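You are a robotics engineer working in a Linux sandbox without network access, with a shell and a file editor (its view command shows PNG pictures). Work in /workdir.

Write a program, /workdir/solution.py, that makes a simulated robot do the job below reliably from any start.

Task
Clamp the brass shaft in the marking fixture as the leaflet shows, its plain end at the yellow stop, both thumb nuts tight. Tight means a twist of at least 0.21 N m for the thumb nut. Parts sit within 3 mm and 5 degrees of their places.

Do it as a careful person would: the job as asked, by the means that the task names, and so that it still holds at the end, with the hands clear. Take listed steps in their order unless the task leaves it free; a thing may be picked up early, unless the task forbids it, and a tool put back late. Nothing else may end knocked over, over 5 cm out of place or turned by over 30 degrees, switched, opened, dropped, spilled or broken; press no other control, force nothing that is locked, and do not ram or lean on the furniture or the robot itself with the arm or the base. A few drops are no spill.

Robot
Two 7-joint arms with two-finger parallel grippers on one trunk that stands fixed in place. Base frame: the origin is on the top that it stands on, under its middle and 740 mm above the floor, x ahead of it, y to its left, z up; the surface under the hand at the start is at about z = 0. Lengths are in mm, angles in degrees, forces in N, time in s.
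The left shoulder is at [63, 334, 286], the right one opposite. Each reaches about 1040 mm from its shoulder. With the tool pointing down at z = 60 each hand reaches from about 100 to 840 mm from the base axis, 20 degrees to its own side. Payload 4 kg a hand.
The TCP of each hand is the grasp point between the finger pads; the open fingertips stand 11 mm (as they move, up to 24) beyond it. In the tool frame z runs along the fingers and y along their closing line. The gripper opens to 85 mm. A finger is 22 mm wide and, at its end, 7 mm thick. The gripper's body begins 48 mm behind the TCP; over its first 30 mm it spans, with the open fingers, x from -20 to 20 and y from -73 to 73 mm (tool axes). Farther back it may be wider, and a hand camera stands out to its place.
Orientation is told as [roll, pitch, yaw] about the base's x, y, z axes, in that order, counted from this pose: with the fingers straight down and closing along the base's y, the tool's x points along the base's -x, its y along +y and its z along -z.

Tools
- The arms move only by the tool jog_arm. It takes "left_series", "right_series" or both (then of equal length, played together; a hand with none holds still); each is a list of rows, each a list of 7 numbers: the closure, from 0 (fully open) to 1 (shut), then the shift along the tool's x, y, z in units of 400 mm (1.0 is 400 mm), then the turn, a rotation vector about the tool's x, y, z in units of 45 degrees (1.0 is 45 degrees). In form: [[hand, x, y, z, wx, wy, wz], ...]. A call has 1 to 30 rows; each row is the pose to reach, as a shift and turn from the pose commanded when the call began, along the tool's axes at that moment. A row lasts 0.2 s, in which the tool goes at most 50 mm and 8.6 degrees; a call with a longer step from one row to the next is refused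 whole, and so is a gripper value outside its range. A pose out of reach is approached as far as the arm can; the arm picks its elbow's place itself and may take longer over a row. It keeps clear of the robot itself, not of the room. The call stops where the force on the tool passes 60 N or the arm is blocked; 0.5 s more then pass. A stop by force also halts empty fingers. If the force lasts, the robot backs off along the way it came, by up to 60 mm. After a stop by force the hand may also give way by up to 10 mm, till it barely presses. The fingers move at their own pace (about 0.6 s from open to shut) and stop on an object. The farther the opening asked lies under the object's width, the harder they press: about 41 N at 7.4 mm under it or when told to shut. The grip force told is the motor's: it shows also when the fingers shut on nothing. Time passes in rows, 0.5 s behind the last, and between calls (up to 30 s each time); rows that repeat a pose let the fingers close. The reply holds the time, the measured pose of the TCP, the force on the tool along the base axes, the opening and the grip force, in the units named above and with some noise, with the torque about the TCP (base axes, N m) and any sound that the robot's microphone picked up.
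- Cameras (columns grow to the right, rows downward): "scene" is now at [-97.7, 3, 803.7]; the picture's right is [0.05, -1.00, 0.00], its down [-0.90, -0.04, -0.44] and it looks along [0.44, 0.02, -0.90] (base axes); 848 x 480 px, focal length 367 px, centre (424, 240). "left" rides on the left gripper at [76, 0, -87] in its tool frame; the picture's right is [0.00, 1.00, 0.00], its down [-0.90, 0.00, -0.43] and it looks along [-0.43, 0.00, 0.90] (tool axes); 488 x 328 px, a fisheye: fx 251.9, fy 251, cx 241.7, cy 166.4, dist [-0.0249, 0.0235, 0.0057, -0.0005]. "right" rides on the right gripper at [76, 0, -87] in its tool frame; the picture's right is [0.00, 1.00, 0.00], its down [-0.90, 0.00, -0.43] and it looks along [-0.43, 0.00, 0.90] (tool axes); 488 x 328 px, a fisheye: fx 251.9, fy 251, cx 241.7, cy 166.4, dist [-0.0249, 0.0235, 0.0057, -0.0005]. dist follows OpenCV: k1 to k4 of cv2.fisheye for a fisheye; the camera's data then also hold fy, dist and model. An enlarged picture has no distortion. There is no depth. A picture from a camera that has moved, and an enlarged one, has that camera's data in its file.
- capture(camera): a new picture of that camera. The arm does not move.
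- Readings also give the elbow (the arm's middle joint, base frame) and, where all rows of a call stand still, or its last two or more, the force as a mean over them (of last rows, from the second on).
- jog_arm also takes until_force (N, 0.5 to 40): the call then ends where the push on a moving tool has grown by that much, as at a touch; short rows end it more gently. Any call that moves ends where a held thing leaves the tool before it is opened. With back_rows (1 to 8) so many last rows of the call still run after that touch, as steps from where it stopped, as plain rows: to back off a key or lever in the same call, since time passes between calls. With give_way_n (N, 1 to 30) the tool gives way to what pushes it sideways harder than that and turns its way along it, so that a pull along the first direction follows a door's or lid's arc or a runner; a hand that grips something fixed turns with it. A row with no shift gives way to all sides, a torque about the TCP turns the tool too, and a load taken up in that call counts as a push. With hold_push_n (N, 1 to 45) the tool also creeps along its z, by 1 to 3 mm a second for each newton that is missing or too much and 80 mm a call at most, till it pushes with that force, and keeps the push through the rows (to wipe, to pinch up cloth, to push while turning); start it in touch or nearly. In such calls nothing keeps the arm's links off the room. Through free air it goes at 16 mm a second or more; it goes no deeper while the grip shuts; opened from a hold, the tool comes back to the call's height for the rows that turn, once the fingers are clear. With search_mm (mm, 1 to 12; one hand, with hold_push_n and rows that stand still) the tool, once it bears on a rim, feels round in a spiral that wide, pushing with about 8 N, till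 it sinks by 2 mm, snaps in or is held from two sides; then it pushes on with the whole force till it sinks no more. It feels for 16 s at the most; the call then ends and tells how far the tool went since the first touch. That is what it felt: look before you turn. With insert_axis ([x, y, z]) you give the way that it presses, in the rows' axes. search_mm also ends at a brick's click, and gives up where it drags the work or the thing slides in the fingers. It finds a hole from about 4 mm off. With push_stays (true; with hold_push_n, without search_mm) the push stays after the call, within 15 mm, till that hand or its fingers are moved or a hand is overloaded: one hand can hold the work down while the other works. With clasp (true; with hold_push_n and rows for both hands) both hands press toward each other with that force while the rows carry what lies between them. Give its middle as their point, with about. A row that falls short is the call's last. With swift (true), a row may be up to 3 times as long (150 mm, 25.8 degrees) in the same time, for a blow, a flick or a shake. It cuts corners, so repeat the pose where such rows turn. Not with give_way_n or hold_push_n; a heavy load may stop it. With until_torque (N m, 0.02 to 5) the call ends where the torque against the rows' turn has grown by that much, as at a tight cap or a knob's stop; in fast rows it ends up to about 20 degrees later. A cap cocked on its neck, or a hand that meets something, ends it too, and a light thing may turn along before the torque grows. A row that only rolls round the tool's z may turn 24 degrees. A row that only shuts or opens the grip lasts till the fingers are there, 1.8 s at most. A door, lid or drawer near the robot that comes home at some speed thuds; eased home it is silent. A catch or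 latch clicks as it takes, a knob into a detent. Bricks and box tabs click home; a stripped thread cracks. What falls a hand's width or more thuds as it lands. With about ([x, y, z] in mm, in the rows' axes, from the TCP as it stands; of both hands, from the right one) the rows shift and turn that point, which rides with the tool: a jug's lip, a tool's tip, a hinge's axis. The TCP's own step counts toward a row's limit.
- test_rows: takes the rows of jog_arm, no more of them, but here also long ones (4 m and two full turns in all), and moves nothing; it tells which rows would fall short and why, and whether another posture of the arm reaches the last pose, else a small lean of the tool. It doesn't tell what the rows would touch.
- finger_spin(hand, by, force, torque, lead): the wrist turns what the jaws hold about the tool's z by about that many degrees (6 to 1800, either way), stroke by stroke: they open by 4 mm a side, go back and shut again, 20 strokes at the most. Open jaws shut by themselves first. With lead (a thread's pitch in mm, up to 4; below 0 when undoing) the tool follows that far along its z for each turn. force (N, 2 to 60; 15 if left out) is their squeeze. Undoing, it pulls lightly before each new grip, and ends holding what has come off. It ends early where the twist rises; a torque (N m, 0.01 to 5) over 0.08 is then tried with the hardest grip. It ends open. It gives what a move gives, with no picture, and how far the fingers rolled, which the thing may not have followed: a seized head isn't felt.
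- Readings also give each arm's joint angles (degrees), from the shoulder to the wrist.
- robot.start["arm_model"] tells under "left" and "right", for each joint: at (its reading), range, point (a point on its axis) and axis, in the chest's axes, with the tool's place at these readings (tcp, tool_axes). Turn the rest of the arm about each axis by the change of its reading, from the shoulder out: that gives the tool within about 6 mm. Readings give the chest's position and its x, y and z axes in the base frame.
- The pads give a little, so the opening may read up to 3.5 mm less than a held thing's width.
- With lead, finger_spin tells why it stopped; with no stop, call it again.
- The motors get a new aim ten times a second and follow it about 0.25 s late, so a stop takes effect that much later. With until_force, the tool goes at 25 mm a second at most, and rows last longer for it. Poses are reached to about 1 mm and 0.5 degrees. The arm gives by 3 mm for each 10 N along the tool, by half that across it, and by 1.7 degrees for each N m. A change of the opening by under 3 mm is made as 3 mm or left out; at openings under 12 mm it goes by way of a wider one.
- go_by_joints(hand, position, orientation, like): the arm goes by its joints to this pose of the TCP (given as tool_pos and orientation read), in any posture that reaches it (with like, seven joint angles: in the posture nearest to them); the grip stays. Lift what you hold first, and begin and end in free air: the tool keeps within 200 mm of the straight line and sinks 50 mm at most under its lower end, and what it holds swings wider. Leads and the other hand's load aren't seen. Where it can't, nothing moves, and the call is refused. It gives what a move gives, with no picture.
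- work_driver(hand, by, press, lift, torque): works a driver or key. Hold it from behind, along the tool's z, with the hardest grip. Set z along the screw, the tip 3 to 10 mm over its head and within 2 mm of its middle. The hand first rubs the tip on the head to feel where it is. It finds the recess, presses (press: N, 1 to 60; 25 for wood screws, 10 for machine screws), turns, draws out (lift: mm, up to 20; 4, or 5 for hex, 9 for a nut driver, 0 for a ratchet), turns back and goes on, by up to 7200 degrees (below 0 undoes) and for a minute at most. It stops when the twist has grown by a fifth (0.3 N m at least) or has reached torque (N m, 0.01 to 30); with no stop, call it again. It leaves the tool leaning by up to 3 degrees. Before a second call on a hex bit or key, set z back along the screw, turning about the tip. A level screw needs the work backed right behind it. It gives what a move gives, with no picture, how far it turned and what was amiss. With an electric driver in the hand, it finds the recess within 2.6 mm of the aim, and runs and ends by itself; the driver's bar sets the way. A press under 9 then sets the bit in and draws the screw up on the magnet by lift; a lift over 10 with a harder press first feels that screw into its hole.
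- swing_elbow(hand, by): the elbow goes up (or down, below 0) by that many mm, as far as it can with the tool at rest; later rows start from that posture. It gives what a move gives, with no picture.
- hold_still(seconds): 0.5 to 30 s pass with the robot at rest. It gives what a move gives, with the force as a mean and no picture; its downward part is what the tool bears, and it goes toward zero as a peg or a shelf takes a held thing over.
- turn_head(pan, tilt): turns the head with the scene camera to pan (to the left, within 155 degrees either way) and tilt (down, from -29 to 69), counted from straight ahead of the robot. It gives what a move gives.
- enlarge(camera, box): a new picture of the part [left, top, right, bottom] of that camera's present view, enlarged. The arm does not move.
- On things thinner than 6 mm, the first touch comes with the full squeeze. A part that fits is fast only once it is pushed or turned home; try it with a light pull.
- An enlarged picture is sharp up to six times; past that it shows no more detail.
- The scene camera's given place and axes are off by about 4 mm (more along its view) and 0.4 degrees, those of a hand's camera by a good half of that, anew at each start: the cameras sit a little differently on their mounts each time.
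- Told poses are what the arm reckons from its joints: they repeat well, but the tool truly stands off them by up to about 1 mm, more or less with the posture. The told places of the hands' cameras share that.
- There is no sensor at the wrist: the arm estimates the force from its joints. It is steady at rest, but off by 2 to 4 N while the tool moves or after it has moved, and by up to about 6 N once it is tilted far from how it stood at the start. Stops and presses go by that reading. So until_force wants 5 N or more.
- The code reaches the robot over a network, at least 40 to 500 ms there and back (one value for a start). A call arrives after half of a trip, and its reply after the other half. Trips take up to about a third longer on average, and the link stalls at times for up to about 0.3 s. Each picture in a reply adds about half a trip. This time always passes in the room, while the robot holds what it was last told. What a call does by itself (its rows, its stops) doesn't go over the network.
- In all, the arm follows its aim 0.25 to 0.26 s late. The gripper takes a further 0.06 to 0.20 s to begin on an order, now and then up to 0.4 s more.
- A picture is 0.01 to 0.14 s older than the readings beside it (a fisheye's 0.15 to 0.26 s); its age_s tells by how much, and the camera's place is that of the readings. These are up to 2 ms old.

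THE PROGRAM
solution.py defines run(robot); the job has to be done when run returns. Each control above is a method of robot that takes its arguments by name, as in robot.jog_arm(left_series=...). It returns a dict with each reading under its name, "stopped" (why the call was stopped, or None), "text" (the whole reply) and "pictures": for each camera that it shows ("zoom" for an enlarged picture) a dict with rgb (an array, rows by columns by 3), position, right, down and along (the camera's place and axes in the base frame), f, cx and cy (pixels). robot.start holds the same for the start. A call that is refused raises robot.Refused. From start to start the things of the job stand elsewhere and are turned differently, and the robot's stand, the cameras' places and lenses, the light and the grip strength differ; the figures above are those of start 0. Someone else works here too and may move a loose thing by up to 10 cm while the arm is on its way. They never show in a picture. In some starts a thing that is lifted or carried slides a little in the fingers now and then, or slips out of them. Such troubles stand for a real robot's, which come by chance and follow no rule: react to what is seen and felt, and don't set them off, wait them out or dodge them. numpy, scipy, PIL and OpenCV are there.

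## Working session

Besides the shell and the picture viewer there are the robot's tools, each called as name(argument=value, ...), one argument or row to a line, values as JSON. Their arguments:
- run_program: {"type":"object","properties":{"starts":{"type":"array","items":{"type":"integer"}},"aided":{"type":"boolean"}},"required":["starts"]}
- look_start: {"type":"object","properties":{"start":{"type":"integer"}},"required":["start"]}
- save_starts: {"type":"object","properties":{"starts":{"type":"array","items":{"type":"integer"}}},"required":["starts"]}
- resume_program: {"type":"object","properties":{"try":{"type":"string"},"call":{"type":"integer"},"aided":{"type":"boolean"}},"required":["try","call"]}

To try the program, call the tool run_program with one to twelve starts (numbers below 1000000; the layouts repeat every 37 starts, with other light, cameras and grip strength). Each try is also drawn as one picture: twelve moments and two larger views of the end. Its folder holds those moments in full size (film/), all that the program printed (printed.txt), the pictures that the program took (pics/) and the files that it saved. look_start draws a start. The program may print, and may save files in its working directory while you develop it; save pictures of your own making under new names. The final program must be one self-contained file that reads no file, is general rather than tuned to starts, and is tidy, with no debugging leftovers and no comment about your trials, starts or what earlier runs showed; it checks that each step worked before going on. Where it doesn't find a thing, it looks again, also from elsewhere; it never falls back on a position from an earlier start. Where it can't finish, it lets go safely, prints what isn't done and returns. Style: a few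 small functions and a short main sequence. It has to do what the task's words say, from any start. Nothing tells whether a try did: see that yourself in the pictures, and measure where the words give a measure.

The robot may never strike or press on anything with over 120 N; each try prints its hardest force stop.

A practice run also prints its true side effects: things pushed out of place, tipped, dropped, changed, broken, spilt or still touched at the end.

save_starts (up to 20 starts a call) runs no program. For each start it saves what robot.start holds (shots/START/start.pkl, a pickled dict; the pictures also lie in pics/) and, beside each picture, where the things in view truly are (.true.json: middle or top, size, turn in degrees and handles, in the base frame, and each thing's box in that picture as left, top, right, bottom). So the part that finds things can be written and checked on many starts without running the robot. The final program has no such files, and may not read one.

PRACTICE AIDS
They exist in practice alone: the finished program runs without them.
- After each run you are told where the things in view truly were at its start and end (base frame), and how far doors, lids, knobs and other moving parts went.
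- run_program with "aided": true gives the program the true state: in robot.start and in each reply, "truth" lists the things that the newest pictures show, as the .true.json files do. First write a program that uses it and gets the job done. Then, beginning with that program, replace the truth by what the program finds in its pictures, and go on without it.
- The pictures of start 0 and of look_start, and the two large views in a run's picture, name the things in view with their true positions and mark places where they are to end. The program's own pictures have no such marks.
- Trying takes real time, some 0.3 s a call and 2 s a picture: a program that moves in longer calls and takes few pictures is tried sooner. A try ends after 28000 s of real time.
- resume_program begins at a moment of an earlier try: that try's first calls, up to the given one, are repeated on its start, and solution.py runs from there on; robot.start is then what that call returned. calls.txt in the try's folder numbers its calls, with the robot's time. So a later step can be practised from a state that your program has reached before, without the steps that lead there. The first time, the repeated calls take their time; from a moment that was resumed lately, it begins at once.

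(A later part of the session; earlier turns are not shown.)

```bash
cd /workdir && ls -la . src dev && wc -l src/* && cat src/a_geom.py src/b_shape.py
```

```text
.:
total 56
drwxr-xr-x  9 agent agent  4096 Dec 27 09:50 .
drwxr-xr-x 22 root  root   4096 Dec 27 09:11 ..
drwxr-xr-x  2 agent agent  4096 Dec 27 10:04 __pycache__
drwxr-xr-x  2 agent agent  4096 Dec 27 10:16 dev
drwxr-xr-x  2 agent agent  4096 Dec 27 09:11 pics
drwxr-xr-x 33 agent agent  4096 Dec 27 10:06 runs
drwxr-xr-x 39 agent agent  4096 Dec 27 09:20 shots
-rw-r--r--  1 agent agent 20276 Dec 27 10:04 solution.py
drwxr-xr-x  2 agent agent  4096 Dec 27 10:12 src
drwxr-xr-x  3 agent agent  4096 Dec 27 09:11 start0

dev:
total 68
drwxr-xr-x 2 agent agent 4096 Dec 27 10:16 .
drwxr-xr-x 9 agent agent 4096 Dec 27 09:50 ..
-rw-r--r-- 1 agent agent 1935 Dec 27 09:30 base0.py
-rwxr-xr-x 1 agent agent  117 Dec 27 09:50 build.sh
-rw-r--r-- 1 agent agent 2791 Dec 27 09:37 cal1.py
-rw-r--r-- 1 agent agent 1271 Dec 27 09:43 cal2.py
-rw-r--r-- 1 agent agent 1080 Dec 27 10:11 data.py
-rw-r--r-- 1 agent agent 1566 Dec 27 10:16 det1.py
-rw-r--r-- 1 agent agent  264 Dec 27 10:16 det1.sh
-rw-r--r-- 1 agent agent 3763 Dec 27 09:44 dims.py
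-rw-r--r-- 1 agent agent 3232 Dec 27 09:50 exp1.py
-rw-r--r-- 1 agent agent 2241 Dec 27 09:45 kin1.py
-rw-r--r-- 1 agent agent  635 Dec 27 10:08 lib.py
-rw-r--r-- 1 agent agent  495 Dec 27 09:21 lst.py
-rw-r--r-- 1 agent agent  793 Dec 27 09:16 montage.py
-rw-r--r-- 1 agent agent 1702 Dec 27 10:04 survey1.py
-rw-r--r-- 1 agent agent  257 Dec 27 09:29 truth.py

src:
total 56
drwxr-xr-x 2 agent agent 4096 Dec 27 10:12 .
drwxr-xr-x 9 agent agent 4096 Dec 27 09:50 ..
-rw-r--r-- 1 agent agent 1587 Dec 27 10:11 a_geom.py
-rw-r--r-- 1 agent agent 5192 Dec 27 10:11 b_shape.py
-rw-r--r-- 1 agent agent 8449 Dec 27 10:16 c_view.py
-rw-r--r-- 1 agent agent 9540 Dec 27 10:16 d_things.py
-rw-r--r-- 1 agent agent 2191 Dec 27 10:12 e_hand.py
-rw-r--r-- 1 agent agent 6664 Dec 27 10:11 f_arm.py
   68 src/a_geom.py
  108 src/b_shape.py
  151 src/c_view.py
  177 src/d_things.py
   50 src/e_hand.py
  138 src/f_arm.py
  692 total
import functools
import itertools

import cv2
import numpy as np
from scipy.optimize import least_squares
from scipy.spatial import ConvexHull
from scipy.spatial.transform import Rotation

# ---------------------------------------------------------------- poses (4 x 4; mm, degrees)

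X, Y, Z = np.eye(3)


def unit(v):
    return v / (np.linalg.norm(v, axis=-1, keepdims=True) + 1e-12)


def pose(at=(0, 0, 0), turn=(0, 0, 0)):
    """The pose with this origin and this rotation vector."""
    T = np.eye(4)
    T[:3, :3] = cv2.Rodrigues(np.radians(np.asarray(turn, float)))[0]
    T[:3, 3] = at
    return T


def frame(at, y, z):
    """The pose with this origin and z axis whose y axis is nearest to the given one."""
    z = unit(np.asarray(z, float))
    x = unit(np.cross(y, z))
    T = pose(at)
    T[:3, :3] = np.column_stack([x, np.cross(z, x), z])
    return T


def raised(T, by):
    return pose(Z * by) @ T


def inv(T):
    out = np.eye(4)
    out[:3, :3] = T[:3, :3].T
    out[:3, 3] = -T[:3, 3] @ T[:3, :3]
    return out


def apply(T, points):
    return np.asarray(points, float) @ T[:3, :3].T + T[:3, 3]


def turn_of(T):
    return Rotation.from_matrix(T[:3, :3]).as_rotvec(degrees=True)


def angle(a, b):
    return np.degrees(np.arccos(np.clip(unit(a) @ unit(b), -1, 1)))


def dist(a, b):
    return np.linalg.norm(np.subtract(a, b), axis=-1)


def steps(a, b, gap):
    """Evenly spread values or points between a and b, the ends left out."""
    n = max(1, round(float(np.linalg.norm(np.subtract(b, a))) / gap))
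    return np.linspace(a, b, 2 * n + 1)[1::2]


# ---------------------------------------------------------------- shapes

class Shape:
    """A rigid thing as samples of its edges (to fit it to pictures) and as convex solids."""

    def __init__(self, gap=2.0):
        self.gap, self.solids, self.corners = gap, [], []
        self.edges = np.zeros((0, 13))      # middle of the rounding, tangent, both faces' normals, radius

    def edge(self, points, tangent, n1, n2, radius):
        columns = [np.broadcast_to(c, points.shape) for c in (tangent, n1, n2)]
        self.edges = np.vstack([self.edges, np.column_stack([points, *columns, np.full(len(points), radius)])])

    def rounded(self, points, tangent, n1, n2, radius):
        inward = (n1 + n2) / (1 + np.sum(n1 * n2, axis=-1, keepdims=True))
        self.edge(points - radius * inward, tangent, n1, n2, radius)

    def solid(self, corners):
        self.corners.append(np.asarray(corners, float))
        self.solids.append(np.unique(ConvexHull(corners).equations.round(5), axis=0))
        return self

    def box(self, low, high):
        return self.solid(list(itertools.product(*zip(low, high))))

    def prism(self, outline, ends, radius=0.5, pieces=None):
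        """An outline (x, z; counter-clockwise) drawn out between two values of y; pieces are its convex parts."""
        P = np.array([[x, 0, z] for x, z in outline], float)
        tangents = unit(np.roll(P, -1, 0) - P)
        normals = np.cross(Y, tangents)
        for i, p in enumerate(P):
            for side, y in zip((-Y, Y), ends):
                self.rounded(steps(p, P[(i + 1) % len(P)], self.gap) + Y * y, tangents[i], normals[i], side, radius)
            if tangents[i] @ normals[i - 1] < -0.3:
                self.rounded(steps(p + Y * ends[0], p + Y * ends[1], self.gap), Y, normals[i - 1], normals[i], radius)
        for piece in pieces or [range(len(P))]:
            self.solid([P[i] + Y * y for i in piece for y in ends])
        return self

    def circle(self, axis, radius):
        a = steps(0, 2 * np.pi, min(self.gap / radius, 0.5))
        u = unit(np.cross(axis, [0.3, 0.9, 0.1]))
        return np.outer(np.cos(a), u) + np.outer(np.sin(a), np.cross(axis, u))

    def rod(self, a, b, radius, bevel=(0.0, 0.0)):
        """A cylinder from a to b; an end whose bevel is None shows no rim."""
        a, b = np.array(a, float), np.array(b, float)
        axis = unit(b - a)
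        out = self.circle(axis, radius)
        for end, normal, r in ((a, -axis, bevel[0]), (b, axis, bevel[1])):
            if r is not None:
                self.rounded(end + radius * out, np.cross(axis, out), normal, out, r)
        for side in (-1, 1):
            self.edge(steps(a, b, self.gap), side * axis, 0, 0, radius)
        out = out[np.linspace(0, len(out), 12, endpoint=False).astype(int)]
        return self.solid(np.vstack([a + radius * out, b + radius * out]))

    def hole(self, at, normal, radius):
        out = self.circle(normal, radius)
        self.edge(np.asarray(at) + radius * out, np.cross(normal, out), normal, normal, 0)
        return self

    def middle(self):
        corners = np.vstack(self.corners)
        return (corners.min(axis=0) + corners.max(axis=0)) / 2

    def body(self):
        """Points inside the shape's main solid."""
        corners = self.corners[0]
        return 0.7 * corners + 0.3 * corners.mean(axis=0)

    def outline(self, eye):
        """Points and tangents of the edges that face the eye, and which of them are silhouette."""
        mid, tangent, n1, n2 = (self.edges[:, i:i + 3] for i in (0, 3, 6, 9))
        radius, sight = self.edges[:, 12:], eye - mid
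        f1, f2 = (np.sum(n * sight, axis=1) > 0 for n in (n1, n2))
        limb = ~n1.any(axis=1)
        side = unit(np.cross(tangent, sight))
        side[np.sum(side * (n1 + n2), axis=1) < 0] *= -1
        rim = limb | (f1 != f2)
        points = mid + radius * np.where(rim[:, None], side, unit(n1 + n2))
        keep = limb | f1 | f2
        keep[keep] = ~self.hides(points[keep], eye, 0.7)
        return points[keep], tangent[keep], rim[keep]

    def hides(self, points, eye, inset=0.0):
        """Which of the points lie behind this shape, seen from the eye."""
        hidden = np.zeros(len(points), bool)
        for planes in self.solids:
            start = points @ planes[:, :3].T + planes[:, 3] + inset
            rate = (eye - points) @ planes[:, :3].T
            t = -start / np.where(np.abs(rate) < 1e-9, 1e-9, rate)
            enter = np.where(rate <= -1e-9, t, 0).max(axis=1, initial=0)
            hidden |= enter < np.where(rate > -1e-9, t, 1).min(axis=1, initial=1)
        return hidden

    def skin(self, gap):
        """Points along the edges and face diagonals of the solids."""
        points = []
        for corners in self.corners:
            pairs = {tuple(sorted(p)) for s in ConvexHull(corners).simplices for p in itertools.combinations(s, 2)}
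            inner = np.vstack([steps(corners[a], corners[b], gap) for a, b in pairs])
            points += [corners, inner[np.unique(np.round(inner / gap), axis=0, return_index=True)[1]]]
        return np.vstack(points)
```

```bash
cd /workdir && cat src/c_view.py src/d_things.py
```

```text
# ---------------------------------------------------------------- pictures

MAT = (0.27, 0.36, 0.313)      # the mat's colour in white light


class View:
    """An enlarged picture with its camera's pose; things is what is known to stand in the way."""

    def __init__(self, picture, mount=np.eye(4)):
        self.rgb = np.asarray(picture["rgb"], np.float32) / 255
        self.f, self.centre = picture["f"], np.array([picture["cx"], picture["cy"]]) - 0.5
        self.told = frame(picture["position"], picture["down"], picture["along"])
        self.T, self.things = self.told @ mount, []
        linear = cv2.GaussianBlur(self.rgb ** 2.2, (0, 0), 0.8)
        self.light = cv2.GaussianBlur(linear.mean(axis=2), (0, 0), 2.5) ** 0.8 + 0.015
        self.gx, self.gy = (cv2.Sobel(linear, -1, *d, scale=1 / 8) for d in ((1, 0), (0, 1)))

    def project(self, points, T=None):
        c = apply(inv(self.T if T is None else T), points)
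        return c[..., :2] / np.maximum(c[..., 2:], 1.0) * self.f + self.centre

    def on_level(self, pixels, z):
        """Where the rays through these pixels meet the height z."""
        flat = (np.asarray(pixels, float) - self.centre) / self.f
        rays = flat @ self.T[:3, :2].T + self.T[:3, 2]
        return self.T[:3, 3] + rays * ((z - self.T[2, 3]) / np.minimum(rays[..., 2:], -1e-3))

    def grain(self, point):
        """The size of a pixel at this point."""
        return max((point - self.T[:3, 3]) @ self.T[:3, 2], 30) / self.f

    def shows(self, points, margin=3):
        """Which of the points are in the picture and not behind a known thing."""
        u = self.project(points)
        seen = ((u > margin) & (u < np.array(self.rgb.shape[1::-1]) - margin)).all(axis=1)
        for shape, T in self.things:
            seen[seen] = ~shape.hides(apply(inv(T), points[seen]), apply(inv(T), self.T[:3, 3]), -0.7)
        return seen

    def expect(self, shape, T, anywhere=False):
        """The shape's visible edge points, their pixels, the edges' normals there and their weights."""
        points, tangents, rim = shape.outline(apply(inv(T), self.T[:3, 3]))
        seen = np.ones(len(points), bool) if anywhere else self.shows(apply(T, points))
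        points, tangents = points[seen], tangents[seen]
        u = self.project(apply(T, points))
        along = unit(self.project(apply(T, points + 0.1 * tangents)) - u)
        return points, u, along[:, ::-1] * [1, -1], np.where(rim[seen], 1.0, 0.5) / max(1, len(rim))

    def colours(self):
        """For each colour's name, the pixels that have it."""
        smooth = cv2.GaussianBlur(self.rgb, (0, 0), 1.0)
        red, green, blue = cv2.split(smooth)
        mat = (green > 1.15 * red) & (green > blue) & (green > 0.12)
        if mat.mean() > 0.05:
            smooth *= np.float32(MAT) / np.median(smooth[mat], axis=0)
        hue, full, bright = cv2.split(cv2.cvtColor(smooth, cv2.COLOR_RGB2HSV))
        mat = (hue > 90) & (hue < 185) & (full > 0.15)
        return {"green": mat, "red": ((hue < 20) | (hue > 340)) & (full > 0.3),
                "yellow": (hue > 25) & (hue < 70) & (full > 0.25), "blue": (hue > 200) & (hue < 250) & (full > 0.35),
                "black": (bright < np.where(mat, 0.17, 0.42)) & (full * bright < 0.08), "grey": ~mat & (full < 0.3) & (bright > 0.17)}

    def edge_map(self, tolerance):
        """For eight directions, how clear an edge lies within the tolerance (pixels) of each pixel."""
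        xx, xy, yy = (np.sum(a * b, axis=2) for a, b in ((self.gx, self.gx), (self.gx, self.gy), (self.gy, self.gy)))
        maps = []
        for a in np.arange(8) * np.pi / 8:
            across = np.abs(xx * np.cos(a) ** 2 + xy * np.sin(2 * a) + yy * np.sin(a) ** 2).astype(np.float32)
            clear = clearness(np.sqrt(across), np.sqrt(np.abs(xx + yy - across)), self.light)
            maps.append((cv2.dilate(clear, disc(tolerance)) + clear) / 2)
        return np.array(maps)

    def match(self, shape, T, reach):
        """For each visible edge point, the picture's edge that lies within reach (pixels) of it, and how clear it is."""
        points, u, normals, weights = self.expect(shape, T)
        if not len(points):
            return points, u, normals, weights, weights
        s = np.arange(-np.ceil(reach) - 1, np.ceil(reach) + 1.1)
        pixels = (u[:, None] + s[:, None] * normals[:, None]).astype(np.float32)
        gx, gy, light = (cv2.remap(g, pixels, None, cv2.INTER_LINEAR, borderMode=cv2.BORDER_REPLICATE)
                         for g in (self.gx, self.gy, self.light))
        nx, ny = normals.astype(np.float32).T[:, :, None, None]
        slope = np.linalg.norm(gx * nx + gy * ny, axis=2)
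        clear = clearness(slope, np.linalg.norm(gx * ny - gy * nx, axis=2), light)
        peaks = clear[:, 1:-1] * (slope[:, 1:-1] >= slope[:, :-2]) * (slope[:, 1:-1] > slope[:, 2:])
        k = np.argmax(peaks ** 2 * np.exp(-(s[1:-1] / reach) ** 2), axis=1)
        before, best, after = (slope[np.arange(len(k)), k + i] for i in (0, 1, 2))
        shift = s[k + 1] + np.clip(0.5 * (after - before) / (2 * best - before - after + 1e-9), -0.5, 0.5)
        return points, u + shift[:, None] * normals, normals, weights, peaks[np.arange(len(k)), k]


def clearness(across, along, light):
    """From 0 to 1, how clearly these slopes mark an edge."""
    strength = np.maximum(across - 0.7 * along, 0) / light
    return strength / (strength + 0.04)


def disc(radius):
    return cv2.getStructuringElement(cv2.MORPH_ELLIPSE, (2 * round(radius) + 1,) * 2)


def from_above(pictures, low, high, grain=0.75):
    """Pictures from one place, joined as a camera there would see the table looking straight down."""
    eye = np.array(pictures[0]["position"])
    cy, cx = (high - eye[:2]) / grain
    whole = dict(position=eye, down=-X, along=-Z, f=eye[2] / grain, cx=cx, cy=cy,
                 rgb=np.zeros((*((high - low) / grain).astype(int), 3), np.uint8))

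    def lens(p):
        return np.array([[p["f"], 0, p["cx"] - 0.5], [0, p["f"], p["cy"] - 0.5], [0, 0, 1]]) @ frame(eye, p["down"], p["along"])[:3, :3].T
    for p in pictures:
        cv2.warpPerspective(np.asarray(p["rgb"]), lens(whole) @ np.linalg.inv(lens(p)), whole["rgb"].shape[1::-1], whole["rgb"],
                            cv2.INTER_CUBIC, cv2.BORDER_TRANSPARENT)
    return View(whole)


def fit(views, shape, T, slack, reaches, axes=np.eye(4)):
    """Moves the shape onto the pictures' edges; slack is how far it may be off along and about the axes."""
    moved, spring = np.zeros(6), np.diag(1 / np.square(slack, dtype=float))
    for reach in reaches:
        about = pose(apply(T, shape.middle) - axes[:3, 3]) @ axes
        nudges = [about @ pose(d[:3], d[3:]) @ inv(about) @ T for d in np.eye(6) * 0.1]
        stiff, pull = spring.copy(), -spring @ moved
        for view in views:
            pixels = max(2.0, reach / view.grain(about[:3, 3]))
            points, target, normals, weights, clear = view.match(shape, T, pixels)
            miss, *nudged = (np.sum((target - view.project(apply(N, points))) * normals, axis=1) for N in [T] + nudges)
            J = (miss - np.array(nudged)) / 0.1
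            weights = 200 / pixels ** 2 * weights * clear ** 2 / (1 + (2.5 * miss / pixels) ** 2)
            stiff, pull = stiff + (J * weights) @ J.T, pull + (J * weights) @ miss
        step = np.linalg.solve(stiff, pull)
        T, moved = about @ pose(step[:3], step[3:]) @ inv(about) @ T, moved + step
    return T


def agreement(view, shape, T, others=()):
    """From 0 to about 1: how well edges that are not the others' bear out the shape here; and the share of it in sight."""
    near = max(1.0, 0.5 / view.grain(T[:3, 3]))
    points, target, normals, weights, clear = view.match(shape, T, 2 * near)
    if len(points) < 8:
        return 0.0, 0.0
    found = clear * np.exp(-(dist(target, view.project(apply(T, points))) / near) ** 2)
    for other in others:
        _, u, n, _ = view.expect(*other)
        way = target[:, None] - u
        same = (np.abs(normals @ n.T) > 0.93) & (np.abs(np.sum(way * n, axis=2)) < 1.5 * near)
        found[(same & (dist(way, 0) < other[0].gap / view.grain(T[:3, 3]))).any(axis=1)] = 0
    rim = weights == weights.max()
    share = len(points) / len(shape.outline(apply(inv(T), view.T[:3, 3]))[0])
    return (found[rim].sum() + 0.4 * (found[~rim] - 0.25).sum()) / max(rim.sum(), 0.4 * len(rim)), share

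# ---------------------------------------------------------------- the things of the job

def slab(x, y, low, high):
    return [(x[0], low), (x[1], low), (x[1], high), (x[0], high)], y


def pinned(shape, *xs):
    for x in xs:
        shape.rod([x, 0, -10], [x, 0, 0], 4, (1, None))
    return shape


def ring(radius, height, bevel):
    return Shape(1.2).rod([0, 0, 0], [0, 0, height], radius, (bevel, bevel)).hole([0, 0, height], Z, 4.9).hole([0, 0, 0], -Z, 4.9)


def plate_shape():
    shape = Shape().prism(*slab((-62.5, 62.5), (-100, 100), -14, 0)).prism(*slab((-62.5, 62.5), (-116.5, 116.5), -18, -14))
    for x, y in itertools.product((-37.5, -12.5, 12.5, 37.5), range(-75, 76, 25)):
        if (x, abs(y)) != (12.5, 50):
            shape.hole([x, y, 0], Z, 4.25)
    for x, y in itertools.product((-45, 45), (-108.5, 108.5)):
        shape.hole([x, y, -13], Z, 4.7)
    return shape.rod([4.5, -50, 0], [4.5, -50, 77], 4, (None, 1)).rod([4.5, 50, 0], [4.5, 50, 77], 4, (None, 1))


def trays_shape():
    shape = Shape(5).prism(*slab((-62.5, 68.5), (156.5, 333.5), -18, -2)).prism(*slab((-75, 55), (-367, -152), -18, -12))
    for y in (-176, -232, -288, -344):
        shape.rod([-50, y, -12], [-50, y, -2.5], 7).rod([-50, y, -2.5], [-50, y, 10], 3.7)
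    for y in (-217, -307):
        shape.prism([(5, -12), (35, -12), (35, -1), (20, -12 + 0.1), (5, -1)], (y - 5, y + 5), 0.5, [(0, 3, 4), (1, 2, 3)])
    return shape


PLATE, TRAYS = plate_shape(), trays_shape()         # both from the middle of the plate's top
PLATE_HEIGHT = 18
LEAFLET = Shape(10).prism([(0, 0), (193, 0), (96, 265)], (-210, 210))     # from the middle of its front foot


class Kind:
    """A sort of part. Rests: how it can lie, as a tilt and the span of turns that differ; the first is as in the fixture."""

    def __init__(self, name, colour, shape, rests, seats):
        self.name, self.colour, self.shape, self.seats = name, colour, shape, seats
        corners = np.vstack(shape.corners)
        self.size = dist(corners, shape.middle).max()
        self.rests, self.poses = [], []
        for tilt, span in rests:
            T = pose(turn=tilt) @ pose(-shape.middle)
            self.rests.append(raised(T, -apply(T, corners)[:, 2].min()))
            self.poses += [pose(turn=Z * a) @ self.rests[-1] for a in np.arange(0, span, 200 / self.size)]


BLOCK_RESTS = [((0, 0, 0), 180), ((90, 0, 0), 360), ((0, 90, 0), 360), ((180, 0, 0), 180)]
RING_RESTS = [((0, 0, 0), 1), ((25, 0, 0), 360), ((90, 0, 0), 180)]
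VEE_OUTLINE = [(-20, 0), (20, 0), (20, 30.5), (16, 30.5), (0, 14.5), (-16, 30.5), (-20, 30.5)]
STRAP_OUTLINE = [(-38, 0), (43, 0), (43, 15), (-20, 15), (-38, 6)]

STOP = Kind("end stop", "yellow", pinned(Shape().prism(*slab((-20, 20), (-10, 10), 0, 40.5), 1.0), -12.5, 12.5),
            BLOCK_RESTS, [(-25, -75, 0)])
VEE = Kind("vee block", "blue", pinned(Shape().prism(VEE_OUTLINE, (-10, 10), 0.7, [(0, 1, 2, 3, 4), (0, 1, 4, 5, 6)]), -12.5, 12.5),
           BLOCK_RESTS, [(-25, -50, 0), (-25, 50, 0)])
POST = Kind("heel post", "black", pinned(Shape(1.5).rod([0, 0, 0], [0, 0, 43.5], 9, (1, 1)), 0),
            [((0, 0, 0), 1), ((90, 0, 0), 360), ((180, 0, 0), 1)], [(37.5, -50, 0), (37.5, 50, 0)])
SHAFT = Kind("shaft", "yellow", Shape().rod([0, -65, 0], [0, 61, 0], 12, (0.8, 0.8)).rod([0, 61, 0], [0, 82.5, 0], 7.5, (None, 0.8)),
             [((0, 0, 0), 360)], [(-25, 0, 31.5)])
STRAP = Kind("strap", "red", Shape().prism(STRAP_OUTLINE, (-11, 11)).hole([0, 0, 15], Z, 5).hole([0, 0, 0], -Z, 5),
             [((0, 0, 0), 360), ((0, 90, 0), 0), ((90, 0, 0), 360), ((-90, 0, 0), 360), ((180, 0, 0), 360)],
             [(4.5, -50, 43.5), (4.5, 50, 43.5)])
WASHER = Kind("washer", "grey", ring(11, 5, 0.3), RING_RESTS, [(4.5, -50, 58.5), (4.5, 50, 58.5)])
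NUT = Kind("thumb nut", "black", ring(14, 15, 0.7), RING_RESTS, [(4.5, -50, 63.5), (4.5, 50, 63.5)])
KINDS = [STOP, VEE, POST, SHAFT, STRAP, WASHER, NUT]        # in the leaflet's order


# ---------------------------------------------------------------- finding things

SURE, LIKELY = 0.6, 0.4       # scores


def outline_scores(view, maps, shape, T, anchor, spots):
    """How well the shape's outline would lie on edges with its anchor moved to each of these pixels."""
    _, u, normals, weights = (a[::max(1, len(a) // 70)] for a in view.expect(shape, T, anywhere=True))
    x, y = np.round(u - view.project(anchor)).astype(int).T
    direction = np.round(np.arctan2(normals[:, 1], normals[:, 0]) * 8 / np.pi).astype(int) % 8
    _, rows, columns = maps.shape
    index = ((direction * rows + y) * columns + x)[:, None] + spots @ [1, columns]
    return np.float32(weights / weights.sum()) @ maps.take(index, mode="clip")


def spots_of(view, colour, half, gap):
    """Pixels, about a gap apart, round which a square of this half width (mm) mostly has the colour."""
    grain = view.T[2, 3] / view.f
    stride, side = max(1, round(gap / grain)), 2 * round(half / grain) + 1
    share = cv2.blur(view.colours[colour].astype(np.float32), (side, side))
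    return np.argwhere(share[::stride, ::stride] > 0.45)[:, ::-1] * stride


def find_plate(view):
    """The plate's pose; the trays beside it tell its two ends apart."""
    maps, spots = view.edge_map(3), spots_of(view, "grey", 50, 3)
    guesses = []
    for turn in range(-90, 90, 3):
        T = pose([*view.on_level(np.median(spots, axis=0), PLATE_HEIGHT)], Z * turn)
        scores = outline_scores(view, maps, PLATE, T, T[:3, 3], spots)
        guesses.append((scores.max(), turn, *view.on_level(spots[scores.argmax()], PLATE_HEIGHT)))
    fits = [fit([view], PLATE, pose(at, Z * (turn + half)), [10, 10, 0.1, 0.1, 0.1, 5], (6, 4, 3, 2, 1))
            for _, turn, *at in sorted(guesses)[-4:] for half in (0, 180)]
    return max(fits, key=lambda T: agreement(view, PLATE, T)[0] + agreement(view, TRAYS, T)[0])


def find_mat(view):
    """The corners of the green mat."""
    green = cv2.morphologyEx(view.colours["green"].astype(np.uint8), cv2.MORPH_OPEN, np.ones((41, 41)))
    return view.on_level(cv2.convexHull(cv2.findNonZero(green))[:, 0], 0)[:, :2]


def on_mat(mat, places, margin=0.0):
    planes = ConvexHull(mat).equations
    return (places[..., :2] @ planes[:, :2].T + planes[:, 2] < -margin).all(axis=-1)


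def find_leaflet(view, plate, mat):
    """The pose of the leaflet that stands behind the plate, from the two corners of its foot."""
    paper = cv2.morphologyEx(view.colours["grey"].astype(np.uint8), cv2.MORPH_OPEN, np.ones((7, 7)))
    places = view.on_level(np.argwhere(paper[::2, ::2])[:, ::-1] * 2, 0)
    places = places[on_mat(mat, places, 10) & view.shows(places)]
    x, y, _ = apply(inv(plate), places).T
    left, right = (places[np.argmax(np.where((x > 110) & (np.abs(y) < 420), side * y - 1.5 * x, -1e6))] for side in (1, -1))
    return fit([view], LEAFLET, frame((left + right) / 2, left - right, Z), [10, 10, 0.1, 0.1, 0.1, 3], (10, 6, 4, 2))


def search(view, kind, ground, wanted, others):
    """Poses, with their scores, at which the picture shows parts of this kind; wanted picks the places to search."""
    spots = spots_of(view, kind.colour, 8, 1.5)
    spots = spots[wanted(view.on_level(spots, 15))]
    spots = spots[view.shows(view.on_level(spots, 15))]
    if not len(spots):
        return []
    places = view.on_level(spots, 15)
    maps, scores = view.edge_map(1.2 / view.grain(places[0])), np.zeros((len(kind.poses), len(spots)), np.float32)

    def put(rest, spot):
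        height = apply(rest, kind.shape.middle)[2]
        level = ground(view.on_level(spot, height + 8))
        return pose(view.on_level(spot, level + height) - Z * height) @ rest
    cells = np.unique((places[:, :2] - places[:, :2].min(axis=0)) // 90, axis=0, return_inverse=True)[1].ravel()
    for cell, (i, rest) in itertools.product(np.unique(cells), enumerate(kind.poses)):
        T = put(rest, spots[cells == cell].mean(axis=0))
        scores[i, cells == cell] = outline_scores(view, maps, kind.shape, T, apply(T, kind.shape.middle), spots[cells == cell])
    found = []
    while len(found) < 12 and scores.max() > 0.3 and sum(score > SURE for score, _ in found) <= len(kind.seats):
        away = dist(places, places[scores.max(axis=0).argmax()])
        near = np.where(away < 0.7 * kind.size, scores, 0)
        tried = []
        for i in np.argsort(-near.max(axis=1)):
            alike = [j for j in tried if kind.poses[i][2, :3] @ kind.poses[j][2, :3] > 0.999]
            if len(alike) < 2 and all(abs(turn_of(kind.poses[i] @ inv(kind.poses[j]))[2]) > 40 for j in alike):
                tried.append(i)
        fits = [fit([view], kind.shape, put(kind.poses[i], spots[near[i].argmax()]), [5, 5, 4, 4, 4, 10], (4, 3, 3, 2, 2, 1, 1))
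                for i in tried if near[i].max() > 0.7 * near.max()]
        found.append(max(((belief([view], kind, T, others), T) for T in fits), key=lambda f: f[0]))
        scores[:, away < max(13, 0.7 * kind.size)] = 0
    return found


def belief(views, kind, T, others=()):
    """How well the pictures bear out a part at this pose; what is mostly out of sight or lies oddly counts for less."""
    scores = []
    for view in views:
        score, share = agreement(view, kind.shape, T, others)
        body = apply(T, kind.shape.body)
        x, y = view.project(body[view.shows(body)]).round().astype(int).T
        scores.append(score * min(1, share / 0.6) * min(1, view.colours[kind.colour][y, x].sum() / (0.7 * len(x) + 0.1)))
    return np.mean(scores) * (1 if T[2, 2] > 0.98 or kind is SHAFT else 0.92)
```

```bash
cd /workdir && cat src/e_hand.py src/f_arm.py dev/survey1.py dev/build.sh
```

```text
# ---------------------------------------------------------------- the robot's shape

CAMERA = frame([76, 0, -87], [-0.903, 0, -0.429], [-0.429, 0, 0.903])      # in the tool frame
TRUNK = Shape(20).rod([0, 0, 0], [0, 0, 65], 53).box([-40, -29, 0], [74, 29, 122]).solid(
    [(x + dx, y, z) for x, z in ((5, 122), (-70, 480)) for dx in (-30, 18) for y in (-20, 20)])


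def fingertip(opening):
    """How far the fingertips stand beyond the TCP."""
    return np.sqrt(57.15 ** 2 - (opening / 2 - 4.7) ** 2) - 32.5


@functools.cache
def fingers(opening):
    shape, y, z = Shape(), opening / 2, fingertip(opening)
    for s in (-1, 1):
        shape.box([-11, s * y, z - 37.5], [11, s * (y + 7), z])
        shape.box([-7.5, s * (y + 7), z - 42], [7.5, s * (y + 13.5), z - 7])
    return shape


@functools.cache
def palm(opening):
    """The hand from the fingers' joints up to the wrist."""
    shape, y, z = Shape(gap=20), opening / 2, fingertip(opening)
    knuckle = (y + 24, z - 53)
    links = [((y + 8, z - 45), knuckle, 14), (knuckle, (62, -72 - opening / 4), 14), ((y + 7, z - 60), (12.7, -80), 19)]
    for s, (a, b, half) in itertools.product((-1, 1), links):
        shape.solid([(x, s * (p[0] + dy), p[1] + dz) for p in (a, b) for x in (-half, half)
                     for dy, dz in ((-7.5, 0), (7.5, 0), (0, -7.5), (0, 7.5))])
    shape.solid([(x, s * dy, dz) for x in (-19, 19) for s in (-1, 1) for dy, dz in ((20, -48), (42, -84), (38, -104))])
    shape.solid([(x, dy, dz) for dy in (-13, 13) for x, dz in ((64, -95), (87, -85), (98, -107), (75, -118), (38, -126))])
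    shape.box([-54, -13, -122], [-30, 13, -84]).box([33, -46, -171], [79, 46, -137])
    return shape.rod([0, 0, -200], [0, 0, -102], 38)


@functools.cache
def hand_skin(opening):
    return fingers(opening).skin(5).astype(np.float32), palm(opening).skin(9).astype(np.float32)


def beads(capsules, count=7):
    """Capsules as rows of balls: x, y, z, radius."""
    return np.vstack([np.column_stack([np.linspace(a, b, count), np.full(count, r)]) for a, b, r in capsules])


def gap_between(balls, others):
    return (dist(balls[:, None, :3], others[:, :3]) - balls[:, None, 3] - others[:, 3]).min()


# ---------------------------------------------------------------- the arms

class Trouble(Exception):
    """A step did not go as planned."""


def between(A, B, count):
    turn = turn_of(inv(A) @ B)
    return [pose((B[:3, 3] - A[:3, 3]) * t) @ A @ pose(turn=turn * t) for t in np.arange(1, count + 1) / count]


def line(A, B, step=40.0, turn=8.0):
    """Poses from A (left out) straight to B, no farther apart than this."""
    size = max(dist(A[:3, 3], B[:3, 3]) / step, np.linalg.norm(turn_of(inv(A) @ B)) / turn)
    return between(A, B, max(1, int(np.ceil(size))))


class Arm:
    """One arm: its model, its latest readings and its plain moves."""

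    def __init__(self, robot, side):
        self.robot, self.side = robot, side
        model, chest = robot.start["arm_model"][side], np.array(robot.start["chest position"])
        self.zero, self.range = np.array(model["at"]), np.array(model["range"])
        self.points, self.axes = np.array(model["point"]) + chest, unit(np.array(model["axis"]))
        self.tool = frame(model["tcp"] + chest, *np.array(model["tool_axes"])[1:])
        self.foot = self.points[0] * [1, 1, 0]
        self.mount, self.opening = np.eye(4), 85
        self.note(robot.start)

    def note(self, reply, aim=None):
        self.T = pose(reply[self.side + "_tool_pos"])
        self.T[:3, :3] = Rotation.from_euler("xyz", reply[self.side + "_orientation"], degrees=True).as_matrix() * [-1, 1, -1]
        self.aim = self.T if aim is None or reply["stopped"] else aim
        self.q, self.width = np.array(reply[self.side + "_joint angles"]), reply[self.side + "_grip_width"]
        self.force = np.array(reply[self.side + "_ft_force"])
        return reply

    def chain(self, q):
        """The tool's pose and the joints' points and axes at these angles."""
        turns = Rotation.from_rotvec(self.axes * (q - self.zero)[:, None], degrees=True).as_matrix()
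        R, t, points, axes = np.eye(3), np.zeros(3), np.empty((7, 3)), np.empty((7, 3))
        for i in range(7):
            points[i], axes[i] = R @ self.points[i] + t, R @ self.axes[i]
            R = R @ turns[i]
            t = points[i] - R @ self.points[i]
        T = np.eye(4)
        T[:3, :3], T[:3, 3] = R, t
        return T @ self.tool, points, axes

    def toward(self, q, goal, lift=0.0):
        """One least step of the joints to the goal, raising the elbow a little if asked; and the miss before it."""
        T, points, axes = self.chain(q)
        J = np.vstack([np.cross(axes, T[:3, 3] - points).T / 300, axes.T])
        miss = np.r_[(goal[:3, 3] - T[:3, 3]) / 300, cv2.Rodrigues(goal[:3, :3] @ T[:3, :3].T)[0][:, 0]]
        up = lift * np.r_[np.cross(axes[:3], points[3] - points[:3])[:, 2] / 300, np.zeros(4)]
        change = up + J.T @ np.linalg.solve(J @ J.T + 1e-4 * np.eye(6), miss - J @ up)
        return q + np.degrees(change) / max(1, np.abs(change).max() / 0.7), np.linalg.norm(miss) * 300

    def within(self, q, spare):
        return (np.minimum(q - self.range[:, 0], self.range[:, 1] - q) > spare * np.array([1, 1, 1, 0.2, 1, 0.6, 1.5])).all() and q[3] > 18

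    def posture(self, T):
        """The angles, elbow up, at which the tool has this pose; None if there are none."""
        _, bearing, _, _, _, roll = self.polar(T)
        q = np.array([bearing * self.axes[0, 2], 25, 0, 95, 0, 60, roll * self.axes[6, 2]])
        for lift in [0] * 4 + [0.5] * 8 + [0] * 2:
            q, miss = self.toward(q, T, lift)
        return q if miss < 1.5 and self.within(q, 10) else None

    def track(self, q, path):
        """The postures in which the arm would follow the path, or None if it can't."""
        postures = []
        for goal in path:
            for _ in range(5):
                q, miss = self.toward(q, goal)
                if miss < 1.5:
                    break
            if miss > 1.5 or not self.within(q, 3):
                return None
            postures.append(q)
        return postures

    def polar(self, T):
        """A tool pose as radius, bearing, height, lean (two angles) and roll, counted from the arm's stand."""
        x, y, z = T[:3, 3] - self.foot
        bearing = np.degrees(np.arctan2(y, x))
        T = pose(turn=-bearing * Z) @ T
        lean = unit(np.cross(-Z, T[:3, 2])) * angle(-Z, T[:3, 2])
        T = pose(turn=-lean) @ T
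        return np.array([np.hypot(x, y), bearing, z, *lean[:2], np.degrees(np.arctan2(T[1, 0], T[0, 0]))])

    def from_polar(self, c):
        return pose(self.foot, c[1] * Z) @ pose([c[0], 0, c[2]], [c[3], c[4], 0]) @ pose(turn=c[5] * Z) @ pose(turn=180 * X)

    def arc(self, a, b):
        """Poses from one polar pose (left out) round the stand to another."""
        d = b - a
        way = np.linalg.norm([d[0], np.radians(d[1]) * max(a[0], b[0]), d[2]])
        turn = max(abs(d[1]), abs(d[1] + d[5])) + np.hypot(d[3], d[4]) * 1.2
        count = int(max(way / 44, turn / 7.5)) + 1
        return [self.from_polar(c) for c in np.linspace(a, b, count + 1)[1:]]

    def links(self, q):
        """Balls that fill the arm: its stand and upper arm, its forearm, its hand."""
        T, p, _ = self.chain(q)
        return (beads([(self.foot, p[1], 48), (p[1], p[3], 50)]), beads([(p[3], p[5], 46)]),
                np.vstack([beads([(p[5], apply(T, [0, 0, -110]), 42)], 5), beads([(*apply(T, [[80, 0, -102], [56, 0, -154]]), 26)], 2)]))

    def in_the_way(self):
        """The arm's shapes with their poses, as they hide things from a camera."""
        p = self.chain(self.q)[1]
        limbs = Shape(100).rod(self.foot, self.foot + Z * 345, 54).rod(p[1], p[3], 62).rod(p[3], p[5], 55)
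        opening = round(self.width)
        return [(limbs, np.eye(4)), (palm(opening), self.T), (fingers(opening), self.T)]

    def rows(self, path):
        return [[1 - self.opening / 85, *(D[:3, 3] / 400).tolist(), *(turn_of(D) / 45).tolist()]
                for D in (inv(self.aim) @ T for T in path)]

    def jog(self, path, **options):
        """Follows the poses, one a row; gives why it was stopped, or None."""
        for part in (path[i:i + 30] for i in range(0, len(path), 30)):
            reply = self.note(self.robot.jog_arm(**{self.side + "_series": self.rows(part)}, **options), part[-1])
            if reply["stopped"]:
                return reply["stopped"]
        return None

    def raise_elbow(self):
        best = self.posture(self.T)
        if best is None or self.chain(best)[1][3, 2] - self.chain(self.q)[1][3, 2] > 6:
            self.note(self.robot.swing_elbow(hand=self.side, by=400), self.aim)

    def set_opening(self, opening):
        self.opening = opening
        self.jog([self.aim])


import pickle
np.set_printoptions(suppress=True,linewidth=200,precision=1)
print=lambda *a,**k:None
def run(robot):
    arms=Arm(robot,'left'),Arm(robot,'right'); log={'start':{k:v for k,v in robot.start.items() if k!='pictures'},'views':[]}
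    def go(a,c):
        path=a.arc(a.polar(a.aim),np.array(c,float)); qs=a.track(a.q,path); st=a.jog(path)
        print(a.side,len(path),'sim',None if qs is None else qs[-1].round(0),'real',a.q,st,end=' ')
        a.raise_elbow(); print('up',a.q,a.posture(a.T))
    def shot(cam,box):
        p=robot.enlarge(camera=cam,box=[int(round(b)) for b in box])['pictures']['zoom']
        log['views'].append((cam,[a.q for a in arms],[a.T for a in arms],p))
    for a in arms:
        a.jog(line(a.T,raised(a.T,max(0,330-a.T[2,3])))); print(a.q,end=' '); a.raise_elbow(); print(a.q,a.posture(a.T))
    for a in sorted(arms,key=lambda a:-abs(a.T[1,3])):
        s=np.sign(a.foot[1])
        go(a,[250,66*s,330,0,0,0])
    robot.turn_head(pan=0,tilt=69)
    p=robot.capture(camera='scene')['pictures']['scene']; v=View(p)
    u=v.project(np.array([[x,y,0] for x in(-110,620) for y in(-740,700)],float)); lo=np.maximum(u.min(0),0); hi=np.minimum(u.max(0),[848,480])
    print(lo,hi,p['f'])
    size=np.array([848,480])*((hi-lo+[16,8])/[3*848,2*480]).max()
    for y in np.linspace(lo[1],hi[1]-size[1],2):
        for x in np.linspace(lo[0],hi[0]-size[0],3): shot('scene',[x,y,x+size[0],y+size[1]])
    for a in arms: shot(a.side,[119,0,369,250])
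    for a in arms:
        s=np.sign(a.foot[1])
        go(a,[330,-20*s,330,0,0,0]); shot(a.side,[119,0,369,250]); shot(a.side,[169,40,319,190])
        go(a,[250,66*s,330,0,0,0])
    pickle.dump(log,open('log.pkl','wb'))
#!/bin/bash
cd /workdir; cat src/[a-y]_*.py $1 > solution.py; python3 -m py_compile solution.py && wc -l solution.py
```

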